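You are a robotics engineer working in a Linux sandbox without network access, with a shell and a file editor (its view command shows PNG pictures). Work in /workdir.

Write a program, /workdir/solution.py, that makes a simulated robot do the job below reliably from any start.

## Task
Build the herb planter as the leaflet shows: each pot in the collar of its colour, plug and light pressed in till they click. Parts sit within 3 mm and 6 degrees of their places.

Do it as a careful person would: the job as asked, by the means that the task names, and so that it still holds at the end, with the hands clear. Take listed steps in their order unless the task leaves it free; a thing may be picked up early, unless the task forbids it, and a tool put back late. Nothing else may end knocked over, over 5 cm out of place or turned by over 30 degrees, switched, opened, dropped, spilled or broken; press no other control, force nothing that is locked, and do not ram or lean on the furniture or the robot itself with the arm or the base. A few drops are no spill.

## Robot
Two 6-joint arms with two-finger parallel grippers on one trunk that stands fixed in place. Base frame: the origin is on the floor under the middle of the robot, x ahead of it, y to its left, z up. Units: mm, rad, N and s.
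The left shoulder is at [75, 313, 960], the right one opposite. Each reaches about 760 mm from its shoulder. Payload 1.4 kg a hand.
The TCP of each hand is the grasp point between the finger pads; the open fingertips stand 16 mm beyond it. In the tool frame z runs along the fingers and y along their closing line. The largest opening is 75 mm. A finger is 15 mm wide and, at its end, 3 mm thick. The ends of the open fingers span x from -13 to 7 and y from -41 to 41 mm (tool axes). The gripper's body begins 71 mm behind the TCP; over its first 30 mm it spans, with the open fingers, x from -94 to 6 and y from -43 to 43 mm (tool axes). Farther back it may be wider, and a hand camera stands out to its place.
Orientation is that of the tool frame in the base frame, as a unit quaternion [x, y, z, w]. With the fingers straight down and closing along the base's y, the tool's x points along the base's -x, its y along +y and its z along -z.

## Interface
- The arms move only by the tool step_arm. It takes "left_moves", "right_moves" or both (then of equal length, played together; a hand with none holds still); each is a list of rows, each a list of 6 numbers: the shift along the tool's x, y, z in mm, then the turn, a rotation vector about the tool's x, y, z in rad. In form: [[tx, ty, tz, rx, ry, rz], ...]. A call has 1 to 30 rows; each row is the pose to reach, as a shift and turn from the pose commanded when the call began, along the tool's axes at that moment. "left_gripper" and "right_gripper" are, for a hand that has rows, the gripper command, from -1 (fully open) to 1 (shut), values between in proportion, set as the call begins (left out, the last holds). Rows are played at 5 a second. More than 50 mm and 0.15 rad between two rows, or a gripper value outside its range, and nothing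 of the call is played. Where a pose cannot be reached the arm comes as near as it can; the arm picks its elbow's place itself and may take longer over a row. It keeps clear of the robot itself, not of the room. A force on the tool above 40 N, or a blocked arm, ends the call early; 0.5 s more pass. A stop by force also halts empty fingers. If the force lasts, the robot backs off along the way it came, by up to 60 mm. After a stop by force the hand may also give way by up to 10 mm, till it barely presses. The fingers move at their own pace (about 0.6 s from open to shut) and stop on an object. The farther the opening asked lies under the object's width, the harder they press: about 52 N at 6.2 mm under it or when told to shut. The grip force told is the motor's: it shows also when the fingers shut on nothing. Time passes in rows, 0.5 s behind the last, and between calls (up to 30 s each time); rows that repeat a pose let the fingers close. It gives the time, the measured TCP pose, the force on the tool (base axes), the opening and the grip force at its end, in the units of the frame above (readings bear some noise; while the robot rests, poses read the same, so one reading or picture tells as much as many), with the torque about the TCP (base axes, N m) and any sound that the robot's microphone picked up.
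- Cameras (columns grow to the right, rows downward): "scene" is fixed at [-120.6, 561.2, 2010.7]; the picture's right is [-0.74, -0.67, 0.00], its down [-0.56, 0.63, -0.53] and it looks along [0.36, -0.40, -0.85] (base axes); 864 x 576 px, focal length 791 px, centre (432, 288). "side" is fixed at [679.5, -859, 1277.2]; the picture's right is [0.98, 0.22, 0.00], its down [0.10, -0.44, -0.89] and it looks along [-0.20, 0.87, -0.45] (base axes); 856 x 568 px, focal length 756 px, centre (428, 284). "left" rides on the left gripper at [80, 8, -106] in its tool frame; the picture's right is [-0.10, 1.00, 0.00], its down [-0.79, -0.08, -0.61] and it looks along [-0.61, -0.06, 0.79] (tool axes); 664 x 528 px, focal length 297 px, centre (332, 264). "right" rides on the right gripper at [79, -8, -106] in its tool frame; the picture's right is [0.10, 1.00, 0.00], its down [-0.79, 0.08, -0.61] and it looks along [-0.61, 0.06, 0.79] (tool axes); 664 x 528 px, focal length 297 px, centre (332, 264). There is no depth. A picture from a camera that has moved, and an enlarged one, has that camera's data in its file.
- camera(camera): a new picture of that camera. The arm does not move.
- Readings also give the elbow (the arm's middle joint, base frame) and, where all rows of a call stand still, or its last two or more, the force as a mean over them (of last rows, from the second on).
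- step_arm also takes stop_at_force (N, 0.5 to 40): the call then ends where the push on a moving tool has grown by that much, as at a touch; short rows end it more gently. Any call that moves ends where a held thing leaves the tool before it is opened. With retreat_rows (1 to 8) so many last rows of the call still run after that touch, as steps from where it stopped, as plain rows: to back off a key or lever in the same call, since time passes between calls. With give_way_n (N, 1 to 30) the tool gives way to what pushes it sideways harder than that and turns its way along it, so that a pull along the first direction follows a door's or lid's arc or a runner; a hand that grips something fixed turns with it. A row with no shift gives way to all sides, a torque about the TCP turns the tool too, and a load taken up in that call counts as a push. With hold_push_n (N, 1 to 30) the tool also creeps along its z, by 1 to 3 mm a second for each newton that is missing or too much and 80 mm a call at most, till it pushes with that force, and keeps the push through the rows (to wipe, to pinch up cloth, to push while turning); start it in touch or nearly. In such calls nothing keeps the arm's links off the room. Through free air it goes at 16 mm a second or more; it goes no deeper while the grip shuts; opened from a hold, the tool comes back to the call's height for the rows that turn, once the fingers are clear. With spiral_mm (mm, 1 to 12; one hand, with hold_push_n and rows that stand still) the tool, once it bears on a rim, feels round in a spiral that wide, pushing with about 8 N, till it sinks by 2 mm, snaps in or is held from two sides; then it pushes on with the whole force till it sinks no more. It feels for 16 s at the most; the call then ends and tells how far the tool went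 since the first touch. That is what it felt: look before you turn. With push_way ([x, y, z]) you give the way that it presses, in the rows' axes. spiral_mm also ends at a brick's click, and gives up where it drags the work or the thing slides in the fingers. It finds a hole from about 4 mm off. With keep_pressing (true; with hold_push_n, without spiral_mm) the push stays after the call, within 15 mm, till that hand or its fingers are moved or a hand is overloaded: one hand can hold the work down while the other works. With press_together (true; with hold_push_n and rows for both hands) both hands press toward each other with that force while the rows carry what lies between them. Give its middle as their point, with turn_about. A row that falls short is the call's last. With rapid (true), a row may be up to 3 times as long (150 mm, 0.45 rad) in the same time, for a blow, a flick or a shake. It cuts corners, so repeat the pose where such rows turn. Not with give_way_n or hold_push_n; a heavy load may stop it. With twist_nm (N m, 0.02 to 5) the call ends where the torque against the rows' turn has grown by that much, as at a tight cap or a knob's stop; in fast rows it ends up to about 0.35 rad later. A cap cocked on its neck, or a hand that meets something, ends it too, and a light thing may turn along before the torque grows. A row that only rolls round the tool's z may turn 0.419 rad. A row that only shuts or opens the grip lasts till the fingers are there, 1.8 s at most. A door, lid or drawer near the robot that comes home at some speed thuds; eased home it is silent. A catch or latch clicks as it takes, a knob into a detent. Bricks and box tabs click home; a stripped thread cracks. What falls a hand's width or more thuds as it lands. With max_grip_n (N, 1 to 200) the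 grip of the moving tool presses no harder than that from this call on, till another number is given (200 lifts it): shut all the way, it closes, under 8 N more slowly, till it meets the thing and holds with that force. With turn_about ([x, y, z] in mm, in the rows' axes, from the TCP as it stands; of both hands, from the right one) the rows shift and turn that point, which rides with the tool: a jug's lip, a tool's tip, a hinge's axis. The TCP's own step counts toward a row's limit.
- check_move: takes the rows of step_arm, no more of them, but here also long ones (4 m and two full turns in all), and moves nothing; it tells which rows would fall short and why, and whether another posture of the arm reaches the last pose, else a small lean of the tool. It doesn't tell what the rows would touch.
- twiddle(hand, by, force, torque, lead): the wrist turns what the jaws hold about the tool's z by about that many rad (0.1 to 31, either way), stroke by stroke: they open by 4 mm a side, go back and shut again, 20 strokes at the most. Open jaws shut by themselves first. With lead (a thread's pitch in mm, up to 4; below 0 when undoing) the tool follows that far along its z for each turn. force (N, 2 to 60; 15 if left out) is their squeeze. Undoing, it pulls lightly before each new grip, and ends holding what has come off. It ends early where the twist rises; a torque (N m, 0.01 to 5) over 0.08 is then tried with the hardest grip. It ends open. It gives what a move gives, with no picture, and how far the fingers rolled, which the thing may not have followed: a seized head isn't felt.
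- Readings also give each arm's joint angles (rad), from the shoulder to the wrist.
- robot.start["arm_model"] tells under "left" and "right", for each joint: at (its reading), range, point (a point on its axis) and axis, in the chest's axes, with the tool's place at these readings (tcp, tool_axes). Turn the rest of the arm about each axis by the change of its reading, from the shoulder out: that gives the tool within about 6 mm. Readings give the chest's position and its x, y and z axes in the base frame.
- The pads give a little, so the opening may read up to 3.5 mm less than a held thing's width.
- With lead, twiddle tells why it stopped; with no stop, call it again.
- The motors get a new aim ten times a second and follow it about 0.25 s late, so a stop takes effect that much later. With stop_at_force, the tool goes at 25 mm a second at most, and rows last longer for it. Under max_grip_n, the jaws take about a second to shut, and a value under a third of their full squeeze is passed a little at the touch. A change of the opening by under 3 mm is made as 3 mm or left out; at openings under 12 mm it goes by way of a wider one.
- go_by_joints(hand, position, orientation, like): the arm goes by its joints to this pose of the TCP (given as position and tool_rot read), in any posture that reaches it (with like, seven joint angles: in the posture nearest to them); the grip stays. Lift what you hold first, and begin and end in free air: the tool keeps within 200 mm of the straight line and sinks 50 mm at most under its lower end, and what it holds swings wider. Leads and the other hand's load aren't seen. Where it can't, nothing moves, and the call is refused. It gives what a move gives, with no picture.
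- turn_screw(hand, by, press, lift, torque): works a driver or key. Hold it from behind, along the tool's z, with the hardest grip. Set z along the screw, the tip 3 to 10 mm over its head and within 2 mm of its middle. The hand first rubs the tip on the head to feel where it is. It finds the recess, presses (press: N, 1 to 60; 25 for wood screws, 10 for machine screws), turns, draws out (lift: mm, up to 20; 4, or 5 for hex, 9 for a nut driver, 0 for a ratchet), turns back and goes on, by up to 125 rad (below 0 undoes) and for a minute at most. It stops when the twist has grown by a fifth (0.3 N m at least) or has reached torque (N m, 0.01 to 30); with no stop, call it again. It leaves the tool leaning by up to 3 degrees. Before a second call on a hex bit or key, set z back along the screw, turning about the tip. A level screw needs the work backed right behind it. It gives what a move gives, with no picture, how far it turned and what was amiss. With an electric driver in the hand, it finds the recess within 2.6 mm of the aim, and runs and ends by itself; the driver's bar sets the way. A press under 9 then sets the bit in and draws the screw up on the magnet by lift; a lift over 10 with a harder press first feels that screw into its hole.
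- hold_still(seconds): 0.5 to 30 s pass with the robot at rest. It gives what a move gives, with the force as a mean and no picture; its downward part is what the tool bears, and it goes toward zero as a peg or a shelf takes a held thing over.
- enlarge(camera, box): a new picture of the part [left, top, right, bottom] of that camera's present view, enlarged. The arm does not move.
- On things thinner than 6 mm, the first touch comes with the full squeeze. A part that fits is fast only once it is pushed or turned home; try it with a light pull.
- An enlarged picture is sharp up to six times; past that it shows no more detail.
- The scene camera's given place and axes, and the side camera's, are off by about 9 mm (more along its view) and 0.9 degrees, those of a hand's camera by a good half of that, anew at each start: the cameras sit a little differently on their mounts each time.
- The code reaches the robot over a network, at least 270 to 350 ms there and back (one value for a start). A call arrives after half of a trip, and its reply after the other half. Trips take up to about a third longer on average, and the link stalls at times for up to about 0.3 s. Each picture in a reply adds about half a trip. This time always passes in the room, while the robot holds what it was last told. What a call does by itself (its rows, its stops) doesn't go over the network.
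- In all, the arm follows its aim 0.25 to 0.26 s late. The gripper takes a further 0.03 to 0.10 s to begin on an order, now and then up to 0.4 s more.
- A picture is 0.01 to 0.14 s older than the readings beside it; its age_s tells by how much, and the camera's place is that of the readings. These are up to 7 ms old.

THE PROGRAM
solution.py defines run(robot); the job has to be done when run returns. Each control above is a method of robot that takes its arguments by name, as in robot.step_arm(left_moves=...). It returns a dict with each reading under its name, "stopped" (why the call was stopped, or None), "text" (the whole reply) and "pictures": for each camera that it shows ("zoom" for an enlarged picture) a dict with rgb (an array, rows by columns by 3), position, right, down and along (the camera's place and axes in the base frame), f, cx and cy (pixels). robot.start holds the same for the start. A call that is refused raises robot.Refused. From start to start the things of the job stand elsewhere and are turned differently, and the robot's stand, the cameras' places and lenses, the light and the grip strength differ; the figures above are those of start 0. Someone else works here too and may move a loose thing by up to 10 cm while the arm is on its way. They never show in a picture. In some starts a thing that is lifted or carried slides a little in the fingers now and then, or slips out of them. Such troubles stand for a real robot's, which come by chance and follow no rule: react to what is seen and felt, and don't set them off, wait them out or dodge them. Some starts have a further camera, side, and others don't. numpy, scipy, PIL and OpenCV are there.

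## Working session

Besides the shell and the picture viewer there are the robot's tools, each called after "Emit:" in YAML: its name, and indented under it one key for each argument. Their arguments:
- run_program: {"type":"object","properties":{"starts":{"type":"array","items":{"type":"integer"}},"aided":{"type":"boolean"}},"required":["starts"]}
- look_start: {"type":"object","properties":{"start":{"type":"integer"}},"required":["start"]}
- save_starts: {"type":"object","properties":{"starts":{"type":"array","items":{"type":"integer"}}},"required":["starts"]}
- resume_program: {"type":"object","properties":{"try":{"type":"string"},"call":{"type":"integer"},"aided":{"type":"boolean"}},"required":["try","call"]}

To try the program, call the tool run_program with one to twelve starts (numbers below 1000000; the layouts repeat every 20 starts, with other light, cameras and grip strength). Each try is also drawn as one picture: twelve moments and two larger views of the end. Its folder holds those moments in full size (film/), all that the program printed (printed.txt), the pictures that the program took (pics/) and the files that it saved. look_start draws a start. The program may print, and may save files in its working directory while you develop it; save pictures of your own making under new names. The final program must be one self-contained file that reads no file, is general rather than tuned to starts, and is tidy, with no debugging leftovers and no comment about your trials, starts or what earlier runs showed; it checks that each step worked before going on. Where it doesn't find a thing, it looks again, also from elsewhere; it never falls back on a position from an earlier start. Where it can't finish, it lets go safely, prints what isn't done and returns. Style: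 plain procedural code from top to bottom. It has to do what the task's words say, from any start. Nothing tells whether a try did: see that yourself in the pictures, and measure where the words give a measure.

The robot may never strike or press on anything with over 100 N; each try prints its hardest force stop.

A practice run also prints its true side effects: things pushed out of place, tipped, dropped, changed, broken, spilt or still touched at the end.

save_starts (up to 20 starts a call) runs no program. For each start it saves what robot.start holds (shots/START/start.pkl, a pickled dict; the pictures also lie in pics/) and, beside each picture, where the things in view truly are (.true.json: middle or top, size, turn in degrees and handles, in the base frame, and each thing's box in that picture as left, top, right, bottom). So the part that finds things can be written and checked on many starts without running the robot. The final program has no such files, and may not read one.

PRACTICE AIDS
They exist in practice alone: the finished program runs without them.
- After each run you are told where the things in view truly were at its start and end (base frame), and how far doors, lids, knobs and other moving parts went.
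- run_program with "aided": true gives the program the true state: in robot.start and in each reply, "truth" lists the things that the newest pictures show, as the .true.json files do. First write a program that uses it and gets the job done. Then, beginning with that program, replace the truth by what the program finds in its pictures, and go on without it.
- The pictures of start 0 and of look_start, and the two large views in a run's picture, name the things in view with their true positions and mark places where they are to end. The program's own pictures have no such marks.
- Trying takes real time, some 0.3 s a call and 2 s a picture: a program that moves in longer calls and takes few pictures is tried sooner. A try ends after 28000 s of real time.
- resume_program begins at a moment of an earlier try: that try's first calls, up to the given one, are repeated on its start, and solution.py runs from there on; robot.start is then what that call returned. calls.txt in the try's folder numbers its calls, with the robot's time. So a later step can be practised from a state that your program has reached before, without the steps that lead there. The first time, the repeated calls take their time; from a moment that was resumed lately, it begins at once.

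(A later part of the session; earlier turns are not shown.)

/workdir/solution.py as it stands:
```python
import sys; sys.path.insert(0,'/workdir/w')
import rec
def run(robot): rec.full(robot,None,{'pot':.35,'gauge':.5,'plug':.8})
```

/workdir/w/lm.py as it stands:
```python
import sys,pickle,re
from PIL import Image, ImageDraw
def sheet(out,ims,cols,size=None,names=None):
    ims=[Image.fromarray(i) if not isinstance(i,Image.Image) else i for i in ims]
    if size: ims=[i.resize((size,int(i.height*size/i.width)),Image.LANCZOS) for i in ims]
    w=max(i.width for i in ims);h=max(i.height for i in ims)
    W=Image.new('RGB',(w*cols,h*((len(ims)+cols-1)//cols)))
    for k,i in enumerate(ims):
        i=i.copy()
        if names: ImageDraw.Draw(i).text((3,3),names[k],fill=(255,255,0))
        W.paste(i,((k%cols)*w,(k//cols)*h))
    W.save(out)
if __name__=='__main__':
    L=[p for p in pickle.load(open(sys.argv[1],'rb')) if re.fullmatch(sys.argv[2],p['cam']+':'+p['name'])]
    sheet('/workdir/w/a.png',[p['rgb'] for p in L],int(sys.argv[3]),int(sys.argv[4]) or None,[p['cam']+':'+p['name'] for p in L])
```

```bash
cd /workdir; cat src/p3_motion.py src/p4_find.py
```

```text
# ---------------------------------------------------------------- moving

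STIFFNESS = np.array([80., 80, 80, 11, 11, 11]) * 1000      # of the joints, N mm per rad
DITHER = np.array([.010, .031, -.019, -.020, .016, .014])    # shakes the joints free of their friction
OPEN = 75.
BEHIND_BOARD = hull("robot", [(x, y, z) for x in (-260, 260) for y, z in ((172, -20), (330, 260), (500, 260), (500, -20))])


def aim_for(hand, T):
    """The joint readings at which the tool truly is at T."""
    return joints_for(hand, T) - JOINT_ERROR[hand]


def slack(hand, T):
    """How far the nearest joint stays from its limit at the pose T (below 0: out of reach)."""
    q = aim_for(hand, T)
    return min((q - JOINT_LOW).min(), (JOINT_HIGH - q).min())


def subdivide(hand, path, step, angle):
    """The path of joint angles without its start, in steps of at most so many mm and rad."""
    rows = []
    for a, b in zip(path, path[1:]):
        gap = as_step(inverse(arm_chain(hand, a)[0]) @ arm_chain(hand, b)[0])
        count = int(max(np.linalg.norm(gap[:3]) / step, np.linalg.norm(gap[3:]) / angle, np.abs(b - a).max() / angle))
        rows += list(np.linspace(a, b, count + 2)[1:])
    return rows


def play(robot, hand, path, **options):
    """Commands these joint angles in turn. Tells why it was stopped, if it was."""
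    rows = subdivide(hand, [COMMAND[hand], *np.clip(path, JOINT_LOW - JOINT_SPARE, JOINT_HIGH + JOINT_SPARE)], 45, .142)
    for first in range(0, len(rows), 30):
        origin, part = inverse(arm_chain(hand, COMMAND[hand])[0]), rows[first:first + 30]
        moves = [as_step(origin @ arm_chain(hand, q)[0]).tolist() for q in part]
        take_readings(robot.step_arm(**{hand + "_moves": moves}, **options))
        COMMAND[hand] = part[-1]
        if READ["stopped"] or "out of reach" in READ["text"]:
            COMMAND[hand] = JOINTS[hand]
            return READ["stopped"] or "out of reach"
    return None


def go(robot, hand, path):
    stopped = play(robot, hand, path)
    if stopped:
        raise Trouble(f"the {hand} arm fell short: {stopped}")


def set_grip(robot, hand, opening, force=200):
    """Sets the opening, or shuts (opening 0) with the force. Tells the opening that comes of it."""
    order = {hand + "_gripper": 1 - 2 * min(opening, OPEN) / OPEN, "max_grip_n": force}
    play(robot, hand, [COMMAND[hand]] * (8 if force > 10 else 16), **order)
    return READ[hand + "_grip_width"]


def dithered(path, size, fade=12):
    """The path with a dither on it that dies away at the end."""
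    path = list(path) + [path[-1]] * fade
    return [q + DITHER * size * (-1) ** k * min(1, (len(path) - 1 - k) / fade) for k, q in enumerate(path)]


def line_to(hand, T, step):
    """Joint commands that take the tool straight from where it is to T."""
    start = where(hand)
    gap = as_step(inverse(start) @ T)
    count = int(max(np.linalg.norm(gap[:3]), np.linalg.norm(gap[3:]) * 300) / step) + 1
    return [aim_for(hand, start @ pose(gap[:3] * s, turn(gap[3:] * s))) - SAG[hand]
            for s in np.linspace(0, 1, count + 1)[1:]]


def glide(robot, hand, T, step=4, size=1.):
    """Goes straight and slowly to T, dithering lightly."""
    go(robot, hand, dithered(line_to(hand, T, step), size, 6))


def settle(robot, hand, T, tolerance=1.5, size=1.5, points=((0, 0, 0),), tries=4):
    """Dithers in free air till these points of the tool are where they are at the pose T."""
    sag = SAG[hand]
    for _ in range(tries):
        go(robot, hand, dithered(line_to(hand, T, 8), size))
        SAG[hand] = np.clip(SAG[hand] + .6 * (JOINTS[hand] - aim_for(hand, T)), -.07, .07)
        if np.linalg.norm(carried(where(hand), points) - carried(T, points), axis=1).max() < tolerance:
            return
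    if np.linalg.norm((where(hand) - T)[:3, 3]) > 12:
        SAG[hand] = sag
        raise Trouble(f"something is in the way of the {hand} hand")


def push_for(hand, point, force):
    """How far the joints must be commanded beyond where they are to exert the force at the point."""
    _, points, axes = arm_chain(hand, JOINTS[hand] + JOINT_ERROR[hand])
    return np.cross(axes, point - points) @ force / STIFFNESS


def outline(solids):
    for _, solid in solids:
        if "outline" not in solid:
            solid["outline"] = edge_points(solid, np.array([999., 0, 0]), 7)[0]
    return np.vstack([carried(T, solid["outline"]) for T, solid in solids])


def clearance(solids, obstacles, least=40.):
    """The least distance between two sets of solids, or `least` if it is more."""
    middles = np.array([np.r_[carried(T, s["middle"]), s["radius"]] for T, s in solids + obstacles])
    ours, theirs = middles[:len(solids), None], middles[None, len(solids):]
    close = np.linalg.norm((ours - theirs)[..., :3], axis=2) < (ours + theirs)[..., 3] + least
    solids, obstacles = list(itertools.compress(solids, close.any(1))), list(itertools.compress(obstacles, close.any(0)))
    for group, others in ((solids, obstacles), (obstacles, solids)) if solids else ():
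        points = outline(others)
        for T, solid in group:
            near = points[((points - carried(T, solid["middle"])) ** 2).sum(1) < (solid["radius"] + max(least, 0)) ** 2]
            if len(near):
                least = min(least, distance_to_solid(solid, carried(inverse(T), near)).min() - solid["bevel"] * ("zs" in solid))
    return least


def load_of(hand):
    return [name for name in placed_things() if PARENT[name] == hand]


def obstacles_for(hand, but=()):
    """What the hand must keep clear of, apart from the other arm."""
    solids = solids_of(*[name for name in placed_things() if name not in but and PARENT[name] != hand])
    return solids + [(where("board"), BEHIND_BOARD)] if "board" in POSE else solids


def detours(hand, start, goal):
    """Poses to go by, the lowest and nearest first. A load stays over the board."""
    def overhang(T):
        return max([140] + [abs((inverse(where("board")) @ T @ POSE[name])[1, 3]) for name in load_of(hand)])

    def usable(T):
        return slack(hand, T) > -.1 and overhang(T) < max(overhang(start), overhang(goal)) + 2

    top = max(start[2, 3], goal[2, 3])
    for level, up, back in ((0, 0, 0), (.5, 0, 0), (1, 0, 0), (0, 30, 0), (1, 25, 0), (0, 0, 60), (.5, 60, 0), (0, 60, 60),
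                            (1, 60, 60), (0, 110, 40), (0, 110, 120), (0, 180, 80), (0, 180, 200), (0, 260, 200)):
        yield filter(usable, [shifted(T, (up + level * (top - T[2, 3])) * UP
                                      + back * unit((where(hand + " mount") - T)[:3, 3] * [1, 1, 0])) for T in (start, goal)])


def travel(robot, hand, goal):
    """Takes the tool, with what it holds, through free air to the pose."""
    obstacles, other, start = obstacles_for(hand), solids_of(OTHER[hand]), where(hand)

    def room_at(q):
        T = arm_chain(hand, q + JOINT_ERROR[hand])[0]
        load = [solid for name in load_of(hand) for solid in solids_at(name, T @ POSE[name])]
        solids = arm_solids(hand, q + JOINT_ERROR[hand], READ[hand + "_grip_width"]) + load
        return clearance(solids, obstacles, clearance(solids, other, 60) - 20), T[:3, 3]

    ends = [room_at(aim_for(hand, T)) for T in (start, goal)]
    best = (-np.inf, None)
    for vias in detours(hand, start, goal):
        path = [aim_for(hand, T) for T in (start, *vias, goal)]
        spare = np.inf
        for q in subdivide(hand, path, 20, .08):
            room, point = room_at(q)
            spare = min(spare, room + 2 - min(22, *[end + .25 * np.linalg.norm(point - at) for end, at in ends]))
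            if spare < best[0]:
                break
        best = max(best, (spare, path), key=lambda b: b[0])
        if spare >= 0:
            break
    if best[0] < -14 or slack(hand, goal) < -.25:
        raise Trouble(f"the {hand} arm has no free way")
    path = [q - SAG[hand] for q in best[1] for _ in range(2)]
    go(robot, hand, subdivide(hand, path, *((20, .07) if load_of(hand) else (30, .1))))


# ---------------------------------------------------------------- finding the parts

# A way a part rests: its pose over a point of the board, its marks over that point, the headings
# it is sought at, and how much it may differ from the pose found so (mm and degrees, in its own axes).
Rest = collections.namedtuple("Rest", "pose marks headings shift angle")
ALL_ROUND, HALF_ROUND = np.arange(0, 360, 4) * DEG, np.arange(184, 360, 4) * DEG


def standing(name, height, headings, lift, tilt):
    marks = [(colour, shows, points + height * UP) for colour, shows, points in MARKS[name]]
    return Rest(upright(0, 0, height), marks, headings, (7, 7, lift), (tilt, tilt, 3 * (len(headings) > 1)))


STANDING = {name: standing(name, *how) for name, how in {
    "trough": (0, HALF_ROUND + 88 * DEG, .3, .1), "deck": (12, ALL_ROUND, .5, .2), "light": (0, ALL_ROUND, 2, 2),
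    "gauge": (2, [0], .7, 2), **dict.fromkeys(["plug", *POTS], (0, [0], .3, .3))}.items()}
FALLEN = {"deck": standing("deck", 4, ALL_ROUND, 4, 2),
          **{name: Rest(T, lying_marks(name), ALL_ROUND[::6], (3, 8, 8), (10, 4, 0)) for name, T in LYING.items()}}


def cameras():
    return [camera for camera in ("left", "right", "scene", "side") if camera in LAST_VIEW]


def anchors():
    return [name for name in placed_things() if "holder" not in name]


def pictures_of(robot, point, radius, which=None):
    """Close-ups of the place from all cameras that face it."""
    around = point + np.vstack([np.eye(3), -np.eye(3)]) * radius / 2
    return [close_up(robot, camera, point, radius) for camera in which or cameras()
            if in_picture(LAST_VIEW[camera], around, 10).sum() > 1]


def lay(name, rest, T):
    """Enters a part as resting over about the point T of the board, or of the table; at first it is in its holder."""
    middle = carried(inverse(where("board")) @ T, rest.marks[0][2]).mean(0)
    drop = BOARD_THICKNESS * (np.abs(middle[:2]) > BOARD).any()
    set_thing(name, "board", shifted(T, -drop * UP) @ rest.pose, rest.shift, rest.angle)
    if name + " holder" in SHAPES and name + " holder" not in POSE:
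        set_thing(name + " holder", name, T, 0, 0)


def leave_holder(name):
    if PARENT.get(name + " holder") == name:
        set_thing(name + " holder", "board", where(name + " holder"), 0, 0)


def best_fit(pictures, name, guesses):
    """Tries guesses (functions that enter the thing), and keeps the one that the pictures bear out best, if any."""
    before = snapshot()
    best = (FOUND, before)
    for guess in guesses:
        guess()
        height = where(name)[2, 3]
        score = share(name, fit(pictures, [name])[name])
        if score > best[0] and (name == "board" or where(name)[2, 3] > height - 8):     # a part cannot sink in
            best = (score, snapshot())
        restore(before)
        if best[0] > .7:
            break
    restore(best[1])
    return best[1] is not before


def distinct(guesses):
    """The poses of the guesses that are any good, without those that are much like a better one."""
    kept = []
    for score, T in guesses[:60]:
        if score > .35 and all(np.abs(as_step(inverse(T) @ better) / [12, 12, 12, .15, .15, .15]).max() > 1 for better in kept):
            kept.append(T)
    return kept


def guesses_for(pictures, name, fallen):
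    """Guesses of where a part is: in its seat, in its holder, standing on or beside the board, or fallen there."""
    holder = name + " holder"
    if name in MOVED and is_known(SPECS[name].host):
        score, T = search(pictures, MARKS[name], pose_of(seat_of(name)), (6, 6), 3, [0])[0]
        if score > .5:
            yield functools.partial(set_thing, name, SPECS[name].host, T, 3, 3)
    if holder in POSE:
        yield functools.partial(lay, name, STANDING[name], where(holder))
    for rest in [STANDING[name]] + ([FALLEN[name]] if fallen and name in FALLEN else []):
        marks = rest.marks + ([] if holder in POSE else MARKS.get(holder, []))
        area = BOARD + np.array([120 if fallen else 25, 20])
        for T in distinct(search(pictures, marks, where("board"), area, 3, rest.headings))[:6 if rest is STANDING[name] else 15]:
            yield functools.partial(lay, name, rest, T)


def find(pictures, name, fallen=False):
    leave_holder(name)
    forget(name)
    return best_fit(pictures, name, guesses_for(pictures, name, fallen))


def lookout(hand, number):
    """Poses high above the near edge of the work: 0 is out of the way, from the others the camera overlooks it."""
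    side = SIDES[hand]
    x, y, heading = ((170, 535, 65), (345, 380, -15), (360, 170, -10), (400, 300, 0))[number]
    return pose((x, side * y, 1030), leaning(side * heading * DEG, 20 * DEG))


def find_board(picture):
    guesses = sorted((search([picture], MARKS["board"], upright(550, 0, z), (250, 350), 8, HALF_ROUND)[0]
                      for z in range(660, 880, 20)), key=lambda guess: -guess[0])
    return best_fit([picture], "board", [functools.partial(set_thing, "board", None, T, (30, 30, 40), (.1, .1, 3))
                                         for _, T in guesses[:4]])


def overview(robot, camera):
    """Close-ups of the two halves of the board from a fixed camera."""
    return [close_up(robot, camera, carried(where("board"), (x, 0, 80)), 235) for x in (-210, 210)]


def survey(robot):
    """Finds the board and, roughly, the parts on it, with the arms out of the way."""
    for hand in SIDES:
        travel(robot, hand, lookout(hand, 0))
    if not any(find_board(photograph(robot, camera)) for camera in cameras()[2:] * 2):
        raise Trouble("the board was not found")
    pictures = overview(robot, "scene")
    for picture in pictures:
        fit([picture], anchors(), 4)
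    for name in STANDING:
        find(pictures, name)
    for hand in SIDES:
        travel(robot, hand, lookout(hand, 1))
        fit([close_up(robot, hand, where(hand)[:3, 3], 48)], [hand])


def take_stock(robot):
    """Checks that all things are where they are thought to be, and seeks those that are not."""
    for number in (1, 2, 0, 3):
        for hand in SIDES:
            travel(robot, hand, lookout(hand, number))
        pictures = overview(robot, "scene") + [photograph(robot, camera) for camera in cameras() if camera != "scene"]
        matches = [fit([picture], anchors(), 4) for picture in pictures]
        gone = [name for name in anchors() if is_gone(sum(match[name] for match in matches))]
        for name in STANDING:
            if name in gone or name not in POSE:
                find(pictures, name, fallen=bool(TRIED) or number != 1)
        if all(is_known(name) for name in STANDING):
            return
    raise Trouble("not found: " + ", ".join(name for name in STANDING if not is_known(name)))
```

```bash
cd /workdir; cat src/p5_plan.py src/p6_steps.py
```

```text
# ---------------------------------------------------------------- choosing grips and viewpoints

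# Where a part is held (x, y, and how low the fingertips go), how wide it is there, and how hard it is squeezed.
Hold = collections.namedtuple("Hold", "at width squeeze")
# How a part may be held (the best way first), what it sits in, where, and how deep it goes in. In the leaflet's order.
Spec = collections.namedtuple("Spec", "holds host seat depth")
POT_HOLDS = [Hold((0, 0, 47), 50.9, 7), Hold((0, 0, 16), 37.5, 15)]
SPECS = {"deck": Spec([Hold((*COLLARS["yellow"], PLATE + 1), 51.8, 200)], "trough", (0, 0, LEDGE), RIM - LEDGE),
         **{pot: Spec(POT_HOLDS, "deck", (*COLLARS[colour], COLLAR - 45), 45) for pot, colour in POTS.items()},
         "gauge": Spec([Hold((0, 0, 62), 12, 30)], "deck", (*GAUGE_HOLE, BUSH - 45), 45),
         "plug": Spec([Hold((0, 0, 10), 26.6, 200)], "deck", (*PLUG_HOLE, BUSH - 8), 8),
         "light": Spec([Hold((0, 0, 164), 19.6, 200)], "trough", (*SOCKET, RIM - 35), 35)}
Place = collections.namedtuple("Place", "host pose depth")
Plan = collections.namedtuple("Plan", "hand hold grip place")     # grip: the tool's pose in the part's frame
MOVED = {}                              # for the parts that were picked up: by which hold, and from which place
TRIED = collections.defaultdict(list)   # for a part and a hand: the tool's poses at the grips tried
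PAD, TIPS = np.array([-1., 0, 9]), np.array([[5.3, 0, 16], [-5, 0, 16]])


def is_round(name):
    return name not in ("deck", "light")


def is_lying(T):
    return tilt_of(T) > 55 * DEG


def seat_of(name):
    return Place(SPECS[name].host, upright(*SPECS[name].seat), SPECS[name].depth)


def pose_of(place):
    return where(place.host) @ place.pose


def grip_on(hold, heading, lean):
    """The tool's pose in the part's frame when it holds it."""
    axes = leaning(heading, lean)
    return pose(hold.at - np.r_[(axes @ PAD)[:2], (TIPS @ axes[2]).min()], axes)


def backed_off(T, by):
    return shifted(T, by * unit(UP - T[:3, 2]))


def strain(hand, T):
    """How awkward the pose is for the arm."""
    q = aim_for(hand, T)
    return np.inf if slack(hand, T) < 0 else 3 * q[4] ** 2 + 40 * max(0, .25 - slack(hand, T))


def crowding(hand, T, opening, part, others):
    """How near the hand at T and on its way there comes to the part (but for its fingertips) and to the others."""
    room = 14
    for back in (0, 20, 55):
        solids = arm_solids(hand, joints_for(hand, backed_off(T, back)), opening)
        room = clearance(solids[2:6], part, clearance(solids[:6], others, room))
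        room = clearance(solids[6:], part + others, 2 * room) / 2
        if room < 2:
            return np.inf
    return 20 / room


def least(options, cheap, dear):
    """The option with the least sum of two costs, and that sum; the dear one is reckoned only where it matters."""
    best = (np.inf, None)
    for cost, option in sorted(((cheap(option), option) for option in options), key=lambda pair: pair[0]):
        if cost + 1.4 >= best[0]:
            break
        best = min(best, (cost + dear(option), option), key=lambda pair: pair[0])
    return best


def plan_move(name, start, place):
    """Chooses the hand, the grip on the part at the start and its turn at the place; None if no arm can do it."""
    spec, goal, plans = SPECS[name], pose_of(place), []
    headings = [90 * DEG] if name == "light" else np.arange(0, 360, 7.5) * DEG
    leans = np.r_[-110:-59:10, 60:111:10] if is_lying(goal) else np.arange(10, 76 if is_lying(start) else 66, 5)
    for hand, hold, lean in itertools.product(SIDES, spec.holds[:None if is_lying(goal) else 1], leans * DEG):
        def reach(T, grip):
            tool = T @ grip
            if tool[2, 2] > -.3 or abs(tool[2, 1]) > .4:
                return np.inf
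            above = min(slack(hand, shifted(tool, (spec.depth + 25) * UP)), slack(hand, backed_off(tool, 45)))
            return strain(hand, tool) + 2.5 * np.arccos(-tool[2, 2]) + 20 * tool[2, 1] ** 2 if above > 0 else np.inf

        def taking(grip):
            again = sum(3 * np.exp(-((start @ grip - T)[:3, :3] ** 2).sum() / .25) for T in TRIED[name, hand])
            return again + crowding(hand, start @ grip, hold.width + 18, solids_at(name, start), obstacles_for(hand, [name]))

        def leaving(T, grip):
            part = solids_at(name, T) + solids_of(place.host)
            return crowding(hand, T @ grip, hold.width + 7, part, obstacles_for(hand, [name, place.host]))

        grips = [grip_on(hold, heading, lean) for heading in headings]
        if is_round(name):
            cost, grip = least(grips, lambda g: reach(start, g), taking)
            more, spin = least(headings if cost < np.inf else [], lambda s: reach(goal @ upright(0, 0, 0, s), grip),
                               lambda s: leaving(goal @ upright(0, 0, 0, s), grip))
        else:
            cost, grip = least(grips, lambda g: reach(start, g) + reach(goal, g), lambda g: taking(g) + leaving(goal, g))
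            more, spin = 0, 0.
        if cost + more < np.inf:
            turned = place._replace(pose=place.pose @ upright(0, 0, 0, spin))
            plans.append((cost + more + 50 * spec.holds.index(hold), Plan(hand, hold, grip, turned)))
    return min(plans, key=lambda plan: plan[0])[1] if plans else None


def free_spots(name, attitude):
    """Clear places along the board for the part in this attitude, the roomiest and nearest to both arms first."""
    others, spots = solids_of(*[other for other in placed_things() if other not in (name, "board")]), []
    for x, y in itertools.product(range(-240, 241, 60), range(-110, 1, 22)):
        place = Place("board", upright(x, y, 0) @ attitude, 0)
        room = clearance(solids_at(name, pose_of(place)), others, 70)
        far = max(np.linalg.norm((where(hand + " mount") - pose_of(place))[:2, 3]) for hand in SIDES)
        if room > 15:
            spots.append((far - 4 * room, x, place))
    spots.sort(key=lambda spot: spot[0])
    return [place for k, (_, x, place) in enumerate(spots) if all(x != better[1] for better in spots[:k])]


def first_move(name, start, stops):
    """Plans the first move of a way to the seat: straight there, or else by one place each of some lists of stops."""
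    plan = plan_move(name, start, seat_of(name))
    if plan:
        return plan
    for k, places in enumerate(stops):
        for place in places:
            plan = plan_move(name, start, place)
            if plan and first_move(name, pose_of(place), stops[:k]):
                return plan
    return None


def next_move(name):
    """Plans to seat the part, or else to stand it between the arms, or else to lay it so that it can be stood up."""
    headings = np.array([0, 180, -40, 220]) * DEG if is_lying(where(name)) else []
    lying = [place for heading in headings for place in free_spots(name, upright(0, 0, 0, heading) @ LYING[name])[:6]]
    plan = first_move(name, where(name), [free_spots(name, np.eye(4))[:4], lying])
    if not plan:
        raise Trouble(f"neither hand can take the {name}")
    return plan


def viewpoint(hand, points, work):
    """A pose from which this hand's camera sees the points, across the view of the other hand at the pose `work`."""
    target, other = points.mean(0), OTHER[hand]
    busy = [solid for up in (0, 70) for solid in arm_solids(other, joints_for(other, shifted(work, up * UP)), OPEN)]
    obstacles, along = obstacles_for(hand), unit(target - carried(work, POSE[other + " camera"][:3, 3]))
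    options = []
    for heading, drop, far in itertools.product(np.arange(-110, 111, 10) * DEG, np.array([25, 35, 45, 55]) * DEG, (220, 280, 350)):
        axes, way = leaning(heading, 75 * DEG - drop), leaning(heading, 90 * DEG - drop)[:, 2]
        T = pose(target - far * way - axes @ POSE[hand + " camera"][:3, 3], axes)
        options.append((T, far / 40 + 8 * (way @ along) ** 2))

    def dear(option):
        eye, solids = carried(option[0], POSE[hand + " camera"][:3, 3]), arm_solids(hand, joints_for(hand, option[0]), OPEN)
        hidden = first_hits(eye, unit(points - eye), busy + obstacles)[0] < np.linalg.norm(points - eye, axis=1) - 4
        return 1.4 + 15 * hidden.mean() if min(clearance(solids, obstacles), clearance(solids, busy, 60) - 25) > 25 else np.inf

    option = least(options, lambda option: option[1] + .4 * strain(hand, option[0]), dear)[1]
    return lookout(hand, 1) if option is None else option[0]


# ---------------------------------------------------------------- the steps

CLICKING = ("plug", "light")
CLICKED = set()


def look(robot, name, point, radius, which=None):
    """Corrects the world by close-ups of the place, and makes sure that the part is not gone from it."""
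    for camera in cameras()[2:]:
        loosen(camera + " camera", .3, .015)
    for part in anchors()[1:]:
        loosen(part, .15, .05)
    pictures, before = pictures_of(robot, point, radius, which), snapshot()
    match = fit(pictures, anchors())[name]
    if PARENT[name] in SIDES and match[0].sum() < .62 * match[1].sum():     # it may have slid in the fingers
        unslid = snapshot()
        restore(before)
        loosen(name, 6, 6)
        slid = fit(pictures, anchors())[name]
        if slid[0].sum() > max(1.25 * match[0].sum() + 10, .55 * slid[1].sum()):
            match = slid
        else:
            restore(unslid)
    if is_gone(match):
        raise Trouble(f"the {name} is not where it was")


def look_at(robot, name, margin, which=None):
    points = outline(solids_of(name))
    radius = np.linalg.norm(np.ptp(points, axis=0)) / 2
    look(robot, name, (points.min(0) + points.max(0)) / 2, min(radius + margin, 170), which)


def foot_of(name):
    return frame(160, 45, 0, pitch=400) if name == "deck" else np.zeros((1, 3))


def miss_of(name, place):
    """How far the part's foot is from the place: sideways, and above it."""
    miss = carried(where(name), foot_of(name)) - carried(pose_of(place), foot_of(name))
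    return np.linalg.norm(miss[:, :2], axis=1).max(), miss[:, 2].max()


def depth_in(name, place):
    """How deep the part's foot sticks in the place."""
    aside, above = miss_of(name, place)
    return place.depth - above if aside < 12 else -np.inf


def is_done(name):
    if not is_known(name) or PARENT[name] != SPECS[name].host:
        return False
    if name in CLICKING:
        return name in CLICKED
    return np.hypot(*miss_of(name, seat_of(name))) < 2.8 and tilt_of(POSE[name]) < 5 * DEG


def draw_out(robot, hand, name, depth):
    """Draws a part out of its socket by a light pull along it; any sideways force would wedge it."""
    clear, pull = where(name)[2, 3] + depth + 3, 2.5
    for _ in range(14):
        foot = where(name)[:3, 3]
        if foot[2] > clear:
            return
        go(robot, hand, dithered([JOINTS[hand] - SAG[hand] + push_for(hand, foot, pull * UP)] * 3, 1, 6))
        pull = 3 if where(name)[2, 3] > foot[2] + 3 else min(pull + 1, 8)
    raise Trouble(f"the {name} does not come out")


def lift(robot, hand, name, depth):
    """Lifts the held part clear of what it sticks in so deep."""
    lifted = shifted(where(hand), (depth + 23) * UP)
    if name == "light":
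        draw_out(robot, hand, name, depth)
    glide(robot, hand, lifted, 3)
    settle(robot, hand, lifted, 6, 1)


def pick_up(robot, hand, name, hold, grip):
    TRIED[name, hand].append(where(name) @ grip)
    set_grip(robot, hand, hold.width + 18)
    hovers = [backed_off(where(name) @ grip, back) for back in (70, 58, 45)]
    travel(robot, hand, next((T for T in hovers if slack(hand, T) > -.08), hovers[-1]))
    for back in (30, 0):
        loosen(name, np.hypot(*where(name)[:2, :3]), 0)
        look_at(robot, name, 45, [hand, "scene"])
        glide(robot, hand, backed_off(where(name) @ grip, back))
        settle(robot, hand, backed_off(where(name) @ grip, back), 1.2, 1.1)
    if name != "light":     # from so near, the camera sees only the shade under the light's bar
        look_at(robot, name, 25, [hand])
    settle(robot, hand, where(name) @ grip, 1.2, 1.1)
    if not -6 < set_grip(robot, hand, 0, hold.squeeze) - hold.width < 3:
        let_go(robot, hand, hold.width + 18)
        raise Trouble(f"the fingers did not meet the {name} squarely")
    holder = name + " holder"
    in_holder = holder in POSE and np.linalg.norm((where(name) - where(holder))[:3, 3]) < 6
    depth = SPECS[name].depth if in_holder or PARENT[name] != "board" else 0
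    MOVED[name] = hold, Place(PARENT[name], POSE[name], depth)
    leave_holder(name)
    set_thing(name, hand, where(name), 1.5, 1.5)
    lift(robot, hand, name, depth)
    look_at(robot, name, 25, [hand, "scene"])


def feel_in(robot, hand, T, foot, radius, force=2.):
    """Lowers the tool to T, where the foot of its load touches, and spirals round there under a light push."""
    push = push_for(hand, foot, -force * UP)
    spiral = [aim_for(hand, shifted(T, radius * k / 21 * turn([0, 0, k * .9])[0])) - SAG[hand] + push * min(1, k / 3)
              for k in range(22)]
    play(robot, hand, dithered(line_to(hand, T, 1.5) + spiral + [aim_for(hand, T) - SAG[hand] + push], 1.1, 4))


def put_in(robot, hand, name, place):
    """Carries the held part to the place and lowers it in, while the other hand's camera watches."""
    depth = place.depth

    def tool_at(height):
        return shifted(pose_of(place), height * UP) @ inverse(POSE[name])

    def check(slip):
        loosen(name, slip, slip)
        loosen("trough", (slip, slip, 0), (0, 0, slip / 4))
        look(robot, name, pose_of(place)[:3, 3] + (depth + 10) * UP, 170 if name == "deck" else 65)
        return miss_of(name, place)

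    travel(robot, hand, tool_at(depth + 25))
    mouth = frame(160, 45, depth + 1) if name == "deck" else ring(max(MOVED[name][0].width / 2, 14), depth + 3)
    with contextlib.suppress(Trouble):
        travel(robot, OTHER[hand], viewpoint(OTHER[hand], carried(pose_of(place), mouth), tool_at(0)))
    settle(robot, hand, tool_at(depth + 25), 3)
    check(3)
    for attempt in range(5):
        for _ in range(3):
            settle(robot, hand, tool_at(depth + 6), 1., 1.3, carried(POSE[name], foot_of(name)), 2)
            if check(.5)[0] < (3 if name in POTS or not depth else 1.2):
                break
        if not depth:
            break
        if name in POTS:
            glide(robot, hand, tool_at(depth - 12), 2)
        else:
            feel_in(robot, hand, tool_at(depth - .5), where(name)[:3, 3], 1.5 + .5 * attempt)
        if check(1.5)[1] < depth - 2.5:
            break
    else:
        raise Trouble(f"the {name} does not go in")
    glide(robot, hand, tool_at(-3), 2)
    check(1.5)


def press_home(robot, hand, name, since):
    """Presses the held part straight down, harder each time, till it clicks."""
    point = carried(where(name), (0, -8 if name == "light" else 0, 0))      # the light's socket overhangs the trough
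    for force in (15, 21, 26, 30, 34, 38):
        if not clicked(since):
            rest, push = JOINTS[hand] - SAG[hand], push_for(hand, point, -force * UP)
            play(robot, hand, [rest + push * part for part in (.2, .4, .6, .75, .9, 1, 1, 1, .75, .5, .25, 0)])
    if clicked(since):
        CLICKED.add(name)


def clicked(since):
    return any(line.startswith("heard") and ("snap" in line or "click" in line)
               for text in HEARD[since:] for line in text.splitlines())


def let_go(robot, hand, opening):
    """Eases the arm, opens the fingers and draws them away."""
    glide(robot, hand, where(hand))
    set_grip(robot, hand, opening)
    glide(robot, hand, backed_off(where(hand), 45), 3)


def release(robot, hand, name, place):
    if name in CLICKED:
        set_thing(name, place.host, pose_of(place), .3, .3)
    else:
        set_thing(name, place.host, where(name), 2, 2)
    let_go(robot, hand, MOVED[name][0].width + (7 if place.depth else 18))
    look_at(robot, name, 25)


def move_part(robot, name):
    plan = next_move(name)
    travel(robot, OTHER[plan.hand], lookout(OTHER[plan.hand], 1))
    pick_up(robot, plan.hand, name, plan.hold, plan.grip)
    since = len(HEARD)
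    put_in(robot, plan.hand, name, plan.place)
    if name in CLICKING and plan.place.depth:
        press_home(robot, plan.hand, name, since)
    release(robot, plan.hand, name, plan.place)


def set_down(robot, hand, name):
    """Lowers the held part straight onto whatever is under it."""
    solids, below = solids_of(hand, name), obstacles_for(hand)
    for drop in range(0, 300, 2):
        if clearance([(shifted(T, -drop * UP), solid) for T, solid in solids], below, 2) < 2:
            play(robot, hand, dithered(line_to(hand, shifted(where(hand), -drop * UP), 3), 1, 6))
            break


def put_back(robot, hand, name):
    """Takes the held part back to where it came from or, failing that, sets it down where it is."""
    origin, seat = MOVED[name][1], seat_of(name)
    try:
        travel(robot, OTHER[hand], lookout(OTHER[hand], 1))
        if depth_in(name, origin) > 0:
            glide(robot, hand, shifted(where(hand), -miss_of(name, origin)[1] * UP), 2)
        else:
            if depth_in(name, seat) > -20:
                lift(robot, hand, name, depth_in(name, seat))
            put_in(robot, hand, name, origin)
    except Trouble as trouble:
        print("Trouble:", trouble)
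        set_down(robot, hand, name)
    release(robot, hand, name, seat if depth_in(name, seat) > 0 else origin)


def empty_hands(robot):
    for hand in SIDES:
        for name in load_of(hand):
            hold = MOVED[name][0]
            if set_grip(robot, hand, 0, hold.squeeze) > hold.width / 2:
                put_back(robot, hand, name)
            else:
                forget(name)
                set_grip(robot, hand, OPEN / 2)


def run(robot):
    start_world(robot.start)
    for table in (CLICKED, MOVED, TRIED):
        table.clear()
    to_do, troubles = list(SPECS), collections.Counter()
    for _ in range(30):
        try:
            empty_hands(robot)
            if "board" not in POSE:
                survey(robot)
            take_stock(robot)
            to_do = [name for name in SPECS if not is_done(name)]
            if not to_do:
                break
            move_part(robot, to_do[0])
        except (Trouble, robot.Refused) as trouble:
            print("Trouble:", trouble)
            troubles[str(trouble)] += 1
            if troubles[str(trouble)] == 5:
                break
    with contextlib.suppress(Trouble, robot.Refused):
        empty_hands(robot)
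        for hand in SIDES:
            travel(robot, hand, lookout(hand, 1))
    print("Not done: " + ", ".join(to_do) if to_do else "The planter is built.")
```

```bash
cd /workdir; cat w/rec.py; cat w/lg.sh; cat w/mk.sh; cat w/ed.py
```

```text
"""dev wrapper: records robot calls for offline replay, logs fits"""
import sys,pickle,time,numpy as np,cv2
import sol as S
from dbg import six,fmt,overlay
from lm import sheet
class Stop(Exception): pass
class Rec:
    def __init__(s,robot): s.robot=robot; s.start=robot.start; s.Refused=robot.Refused; s.f=open('rec.pkl','wb'); pickle.dump(('start',{},robot.start),s.f); s.n=0
    def __getattr__(s,n):
        def call(**kw):
            r=getattr(s.robot,n)(**kw); s.n+=1; pickle.dump((n,kw,r),s.f); s.f.flush(); return r
        return call
def load(p):
    out=[]
    with open(p,'rb') as f:
        while True:
            try: out.append(pickle.load(f))
            except EOFError: return out
class Replay:
    class Refused(Exception): pass
    def __init__(s,p): s.L=load(p); s.start=s.L[0][2]; s.n=0
    def __getattr__(s,n):
        def call(**kw):
            if n=='step_arm':
                if s.n+1<len(s.L) and s.L[s.n+1][0]=='step_arm' and s.L[s.n+1][1].keys()==kw.keys(): s.n+=1
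                return [e for e in s.L[:s.n+1] if e[0] in('step_arm','start')][-1][2]
            s.n+=1
            while s.n<len(s.L) and s.L[s.n][0]=='step_arm': S.take_readings(s.L[s.n][2]); s.n+=1
            if s.n>=len(s.L): raise EOFError
            m,k,r=s.L[s.n]
            if m!=n or k.get('camera')!=kw.get('camera'): raise EOFError((s.n,m,n))
            return r
        return call
def describe(name,r):
    o=f'{name} {r.hand} w{r.hold.width:.0f}'
    for T in (S.where(name),S.pose_of(r.place)):
        z=(T@r.grip)[:3,2]; x=(T@r.grip)[:3,0]-.5*z
        o+=f' | head {np.degrees(np.arctan2(z[1],z[0])):.0f} lean {np.degrees(np.arccos(-z[2])):.0f}'+(f' top {np.degrees(np.arctan2(T[1,2],T[0,2])):.0f}' if T[2,2]<.6 else '')
    return o+f' to {r.place.host}'
def nm(name):
    try: return S.next_move(name)
    except S.Trouble: return None
def instrument(robot,logf,save=None):
    """logs the main calls of sol; save: folder for overlays"""
    import os
    out=open(logf,'w') if isinstance(logf,str) else logf
    cur={'name':None,'place':None}; t0=time.time()
    def L(*a): print(f'[{robot.n}]',*a,file=out,flush=True)
    def off():
        n=cur['name']
        if n is None or not S.is_known(n) or not S.is_known(cur['place'].host): return ''
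        o=S.as_step(S.inverse(S.pose_of(cur['place']))@S.where(n)); o[3:]*=57.3
        if abs(o[:2]).max()<40: return 'off '+str(o.round(1))
        if S.PARENT[n] in S.SIDES: return 'inhand '+str(six(S.inverse(S.POSE[n])).round(1))
        return 'at '+str(six(S.where(n)).round(1))
    def wrap(n,after=None,before=None):
        f=getattr(S,n)
        def g(*a,**k):
            b=before(*a,**k) if before else None
            r=f(*a,**k)
            if after: after(r,b,*a,**k)
            return r
        setattr(S,n,g)
    def pm(r,b,name,*a):
        if r is None: return L('PLAN',name,'none')
        cur['name']=name; cur['place']=r.place
        L('PLAN',describe(name,r),f't {time.time()-t0:.0f}')
    wrap('next_move',pm)
    def af(r,b,pics,names,*a,**k):
        n=cur['name']; d=''
        for h in S.SIDES:
            if any(p['camera']==h for p in pics): d+=f' d{h[0].upper()} {six(S.inverse(b[h])@S.where(h))[:3].round(1)}'
        L(' fit',''.join(p['camera'][:2] for p in pics),' '.join('%s:%d/%d/%d'%(k[:3],*v.sum(1)) for k,v in r.items() if k==n or len(r)==1 or k==getattr(S.SPECS.get(n),'host','trough')),off(),d)
        if save:
            pickle.dump((robot.n,n,[p['camera'] for p in pics],dict(S.JOINTS),{k:S.where(k) for k in [*S.SIDES,*S.placed_things()]},dict(S.PARENT),r),open('states.pkl','ab'))
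            os.makedirs(save,exist_ok=True)
            for k,p in enumerate(pics): cv2.imwrite(f'{save}/{robot.n:03d}_{k}{p["camera"]}.jpg',overlay(p,list(names))[...,::-1],[1,92])
    wrap('fit',af,lambda *a,**k:{h:S.where(h) for h in S.SIDES})
    def mv(tag):
        def f(r,b,rb,h,T,*a,**k):
            L(' '+tag,h[0],'miss',(S.where(h)[:3,3]-T[:3,3]).round(1),'F',S.READ[h+'_contact_force'],'w',S.READ[h+'_grip_width'],off() if S.load_of(h) else '',S.READ['stopped'] or '')
        return f
    for n in('travel','settle','glide','feel_in'): wrap(n,mv(n))
    wrap('set_grip',lambda r,b,rb,h,*a,**k:L(' grip',h[0],a,r,S.READ[h+'_grip_force']))
    def pl(r,b,rb,h,*a,**k):
        for l in S.READ['text'].split('\n'):
            if l.strip() and not l.startswith(('stops so far','clock','left_','right_','chest','left joints','right joints')): L('  TEXT',l)
    wrap('play',pl)
    def st(*a,**k): save_state(robot.n); L('STATE',robot.n); cur['name']=None
    wrap('empty_hands',None,st)
    wrap('take_stock',lambda r,b,*a:L('STOCK done:',[n[:5] for n in S.SPECS if S.is_done(n)]))
    wrap('find',lambda r,b,p,n,**k:L('FIND',n,r,six(S.where(n)).round(1) if r else ''))
    wrap('draw_out',lambda r,b,rb,h,*a:L('DRAWN',robot.n-b),lambda *a:robot.n)
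    wrap('press_home',lambda r,b,*a:L('PRESSED',S.CLICKED))
    seen=[]
    def pr(*a):
        L('PRINT',*a); seen.append(a)
        if len(seen)<5 or 'Trouble' not in a[0]: print(f'[{robot.n}]',*a)
    S.print=pr
    return L,cur,off,wrap
def true_world():
    U=S.upright; D=S.DEG
    S.set_thing('board',None,U(550,-70,761,-90*D),0,0)
    for n,T in {'trough':U(580,-70,761,-90*D),'deck':U(550,175,773,0),'basil pot':U(430,-400,761),'chive pot':U(430,-315,761),'thyme pot':U(425,280,761),'parsley pot':U(510,280,761),'plug':U(505,-320,761),'gauge':U(585,280,763),'light':U(635.5,-360,761,-90*D)}.items():
        S.set_thing(n,'board',T,*((2,1) if n=='light' else (.3,.1)))
        if n+' holder' in S.SHAPES: S.set_thing(n+' holder',n,T@S.inverse(S.STANDING[n].pose),0,0)
STATE=['POSE','PARENT','READ','JOINTS','JOINT_ERROR','COMMAND','SAG','LAST_VIEW','MOVED','TRIED']
def save_state(n): pickle.dump(({k:dict(getattr(S,k)) for k in STATE},S.DOUBT.copy(),set(S.CLICKED)),open(f'state{n}.pkl','wb'))
def load_state(p):
    import collections
    if not hasattr(S,'Grip'): S.Grip=collections.namedtuple('Grip','hand pose hold')
    t,d,c=pickle.load(open(p,'rb')); S.CLICKED.clear(); S.CLICKED.update(c); S.SHAPES.update(S.part_shapes())
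    for k in t: getattr(S,k).clear(); getattr(S,k).update(t[k])
    if len(d)<len(S.DOUBT):
        i=np.concatenate([np.r_[S.SLOT[n]] for n in S.THINGS if n!='deck holder']); S.DOUBT[:]=0; S.DOUBT[np.ix_(i,i)]=d
        if 'board' in S.POSE: S.set_thing('deck holder','board',S.where('board')@S.upright(-245,0,0,np.pi/2),0,0)
    else: S.DOUBT[:]=d
    for n,v in S.MOVED.items():
        if isinstance(v,S.Place): S.MOVED[n]=(S.SPECS[n].holds[0],v)
        elif not isinstance(v[0],S.Hold): S.MOVED[n]=(S.SPECS[n].holds[0],v[1])
def drops(robot,prob,L):
    rng=np.random.default_rng(int(abs(robot.start['pictures']['scene']['position'][0])*1000)); f=S.pick_up; done=set()
    def g(robot,hand,name,*a):
        f(robot,hand,name,*a)
        if name in done or name not in S.LYING: return
        done.add(name)
        if rng.random()>prob.get(name,prob['pot']): return
        B=S.where('board'); W=S.where(name); obst=S.obstacles_for(hand)
        for k in range(300):
            a=rng.uniform(0,2*np.pi); tilt=rng.uniform(38,48)*S.DEG; p=(S.inverse(B)@W)[:3,3]+np.r_[rng.uniform(-1,1,2)*(30+k/2),0]
            p[2]=24
            if not(-100<p[1]<60 and abs(p[0])<350): continue
            P=S.pose(S.carried(B,p),S.turn([tilt*np.cos(a),tilt*np.sin(a),0])@W[:3,:3]); T=P@S.inverse(S.POSE[name])
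            if S.slack(hand,T)>.1 and T[2,2]<-.4 and S.clearance(S.arm_solids(hand,S.joints_for(hand,T),75),obst)>14 and S.clearance(S.solids_at(name,P),S.solids_of(*[n for n in S.placed_things() if n not in(name,'board')]))>20: break
        else: return
        S.travel(robot,hand,T); S.settle(robot,hand,T,5); S.set_grip(robot,hand,75); S.glide(robot,hand,S.backed_off(T,50))
        L('DROP',name,P[:3,3].round(),P[:3,2].round(2)); raise S.Trouble('dev drop '+name[:3])
    S.pick_up=g
def full(robot,state=None,drop=None):
    robot=Rec(robot)
    if state:
        run,n=state; load_state(f'/workdir/runs/{run}/state{n}.pkl'); robot.n=n; moved,cl=dict(S.MOVED),set(S.CLICKED)
        S.start_world=lambda s:None
        class Keep(dict):
            def clear(s): pass
        class KeepS(set):
            def clear(s): pass
        import collections
        class KeepD(collections.defaultdict):
            def clear(s): pass
        S.TRIED=KeepD(list,S.TRIED); S.MOVED=Keep(moved); S.CLICKED=KeepS(cl)
    t=time.time(); L=instrument(robot,'log.txt','ov')[0]
    if drop: drops(robot,drop,L)
    try: S.run(robot)
    except Stop: print('dev stop')
    except Exception:
        import traceback; open('crash.txt','w').write(traceback.format_exc()); print('CRASH',traceback.format_exc().splitlines()[-1][:100])
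    print('real s',round(time.time()-t),'cpu',round(time.process_time()))
# compact log view: lg.sh run from to
grep -v "TEXT$\|TEXT $" /workdir/runs/$1/log.txt | sed -e 's/  */ /g' -e 's/\[ /[/g' -e 's/ \]/]/g' -e 's/ F \[[^]]*\]//' -e 's/ w [0-9.]*//' | awk -F'[][]' -v a=${2:-0} -v b=${3:-9999} '$2>=a && $2<=b' | cut -c1-${4:-150}
cat /workdir/src/p[0-9]*.py > /workdir/w/sol.py
def edit(p,*pairs):
    p='/workdir/'+p; s=open(p).read()
    for a,b in zip(pairs[::2],pairs[1::2]):
        assert s.count(a)==1,(p,a,s.count(a))
        s=s.replace(a,b)
    open(p,'w').write(s)
```

```bash
cd /workdir; sh w/mk.sh; cp w/sol.py solution.py; python -c "import solution; print('ok')"; rm -rf __pycache__; df -h /workdir | tail -1; du -sh runs
```

```text
ok
/dev/vda        252G   38G   44G  47% /
37G	runs
```

```bash
cd /workdir; du -sh runs/* | awk '{print $1,$2}' | sed 's/runs\///' | tr '\n' ';' | cut -c1-3000; ls runs/040_start61 | head -30
```

```text
430M 017_start1;55M 018_start1;183M 019_start1;15M 020_start1;15M 021_start1;105M 022_start1;32M 023_start1;19M 024_start1;19M 025_start1;23M 026_start1;980M 027_start0;756M 027_start2;760M 027_start3;764M 027_start4;50M 028_start0;50M 028_start25;51M 028_start26;52M 028_start27;52M 028_start28;50M 028_start29;51M 028_start3;51M 028_start30;51M 028_start31;52M 028_start33;50M 028_start34;51M 028_start35;1.2G 029_start41;1.3G 029_start42;879M 029_start43;1.2G 029_start44;780M 029_start45;928M 029_start46;832M 029_start47;752M 029_start48;1.2G 029_start49;790M 029_start50;591M 029_start51;954M 029_start52;8.9M 030_start48;125M 031_start43;748M 033_start53;896M 033_start54;910M 033_start55;588M 033_start56;303M 033_start57;924M 033_start58;853M 033_start59;963M 033_start60;1.2G 033_start61;936M 033_start62;900M 033_start65;948M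 033_start68;5.7M 034_start56;5.8M 035_start48;5.1M 036_start56;5.1M 037_start56;605M 038_start56;941M 039_start70;1.2G 039_start71;1.2G 039_start72;825M 039_start73;347M 039_start74;509M 039_start75;1.2G 040_start57;991M 040_start61;434M 040_start74;653M 040_start76;986M 040_start77;949M 040_start78;
calls.txt
film
film.png
log.txt
ov
pics
printed.txt
rec.pkl
solution.py
state0.pkl
state147.pkl
state179.pkl
state236.pkl
state298.pkl
state367.pkl
state407.pkl
state437.pkl
state465.pkl
state493.pkl
state507.pkl
state521.pkl
state535.pkl
state549.pkl
state65.pkl
state81.pkl
states.pkl
```

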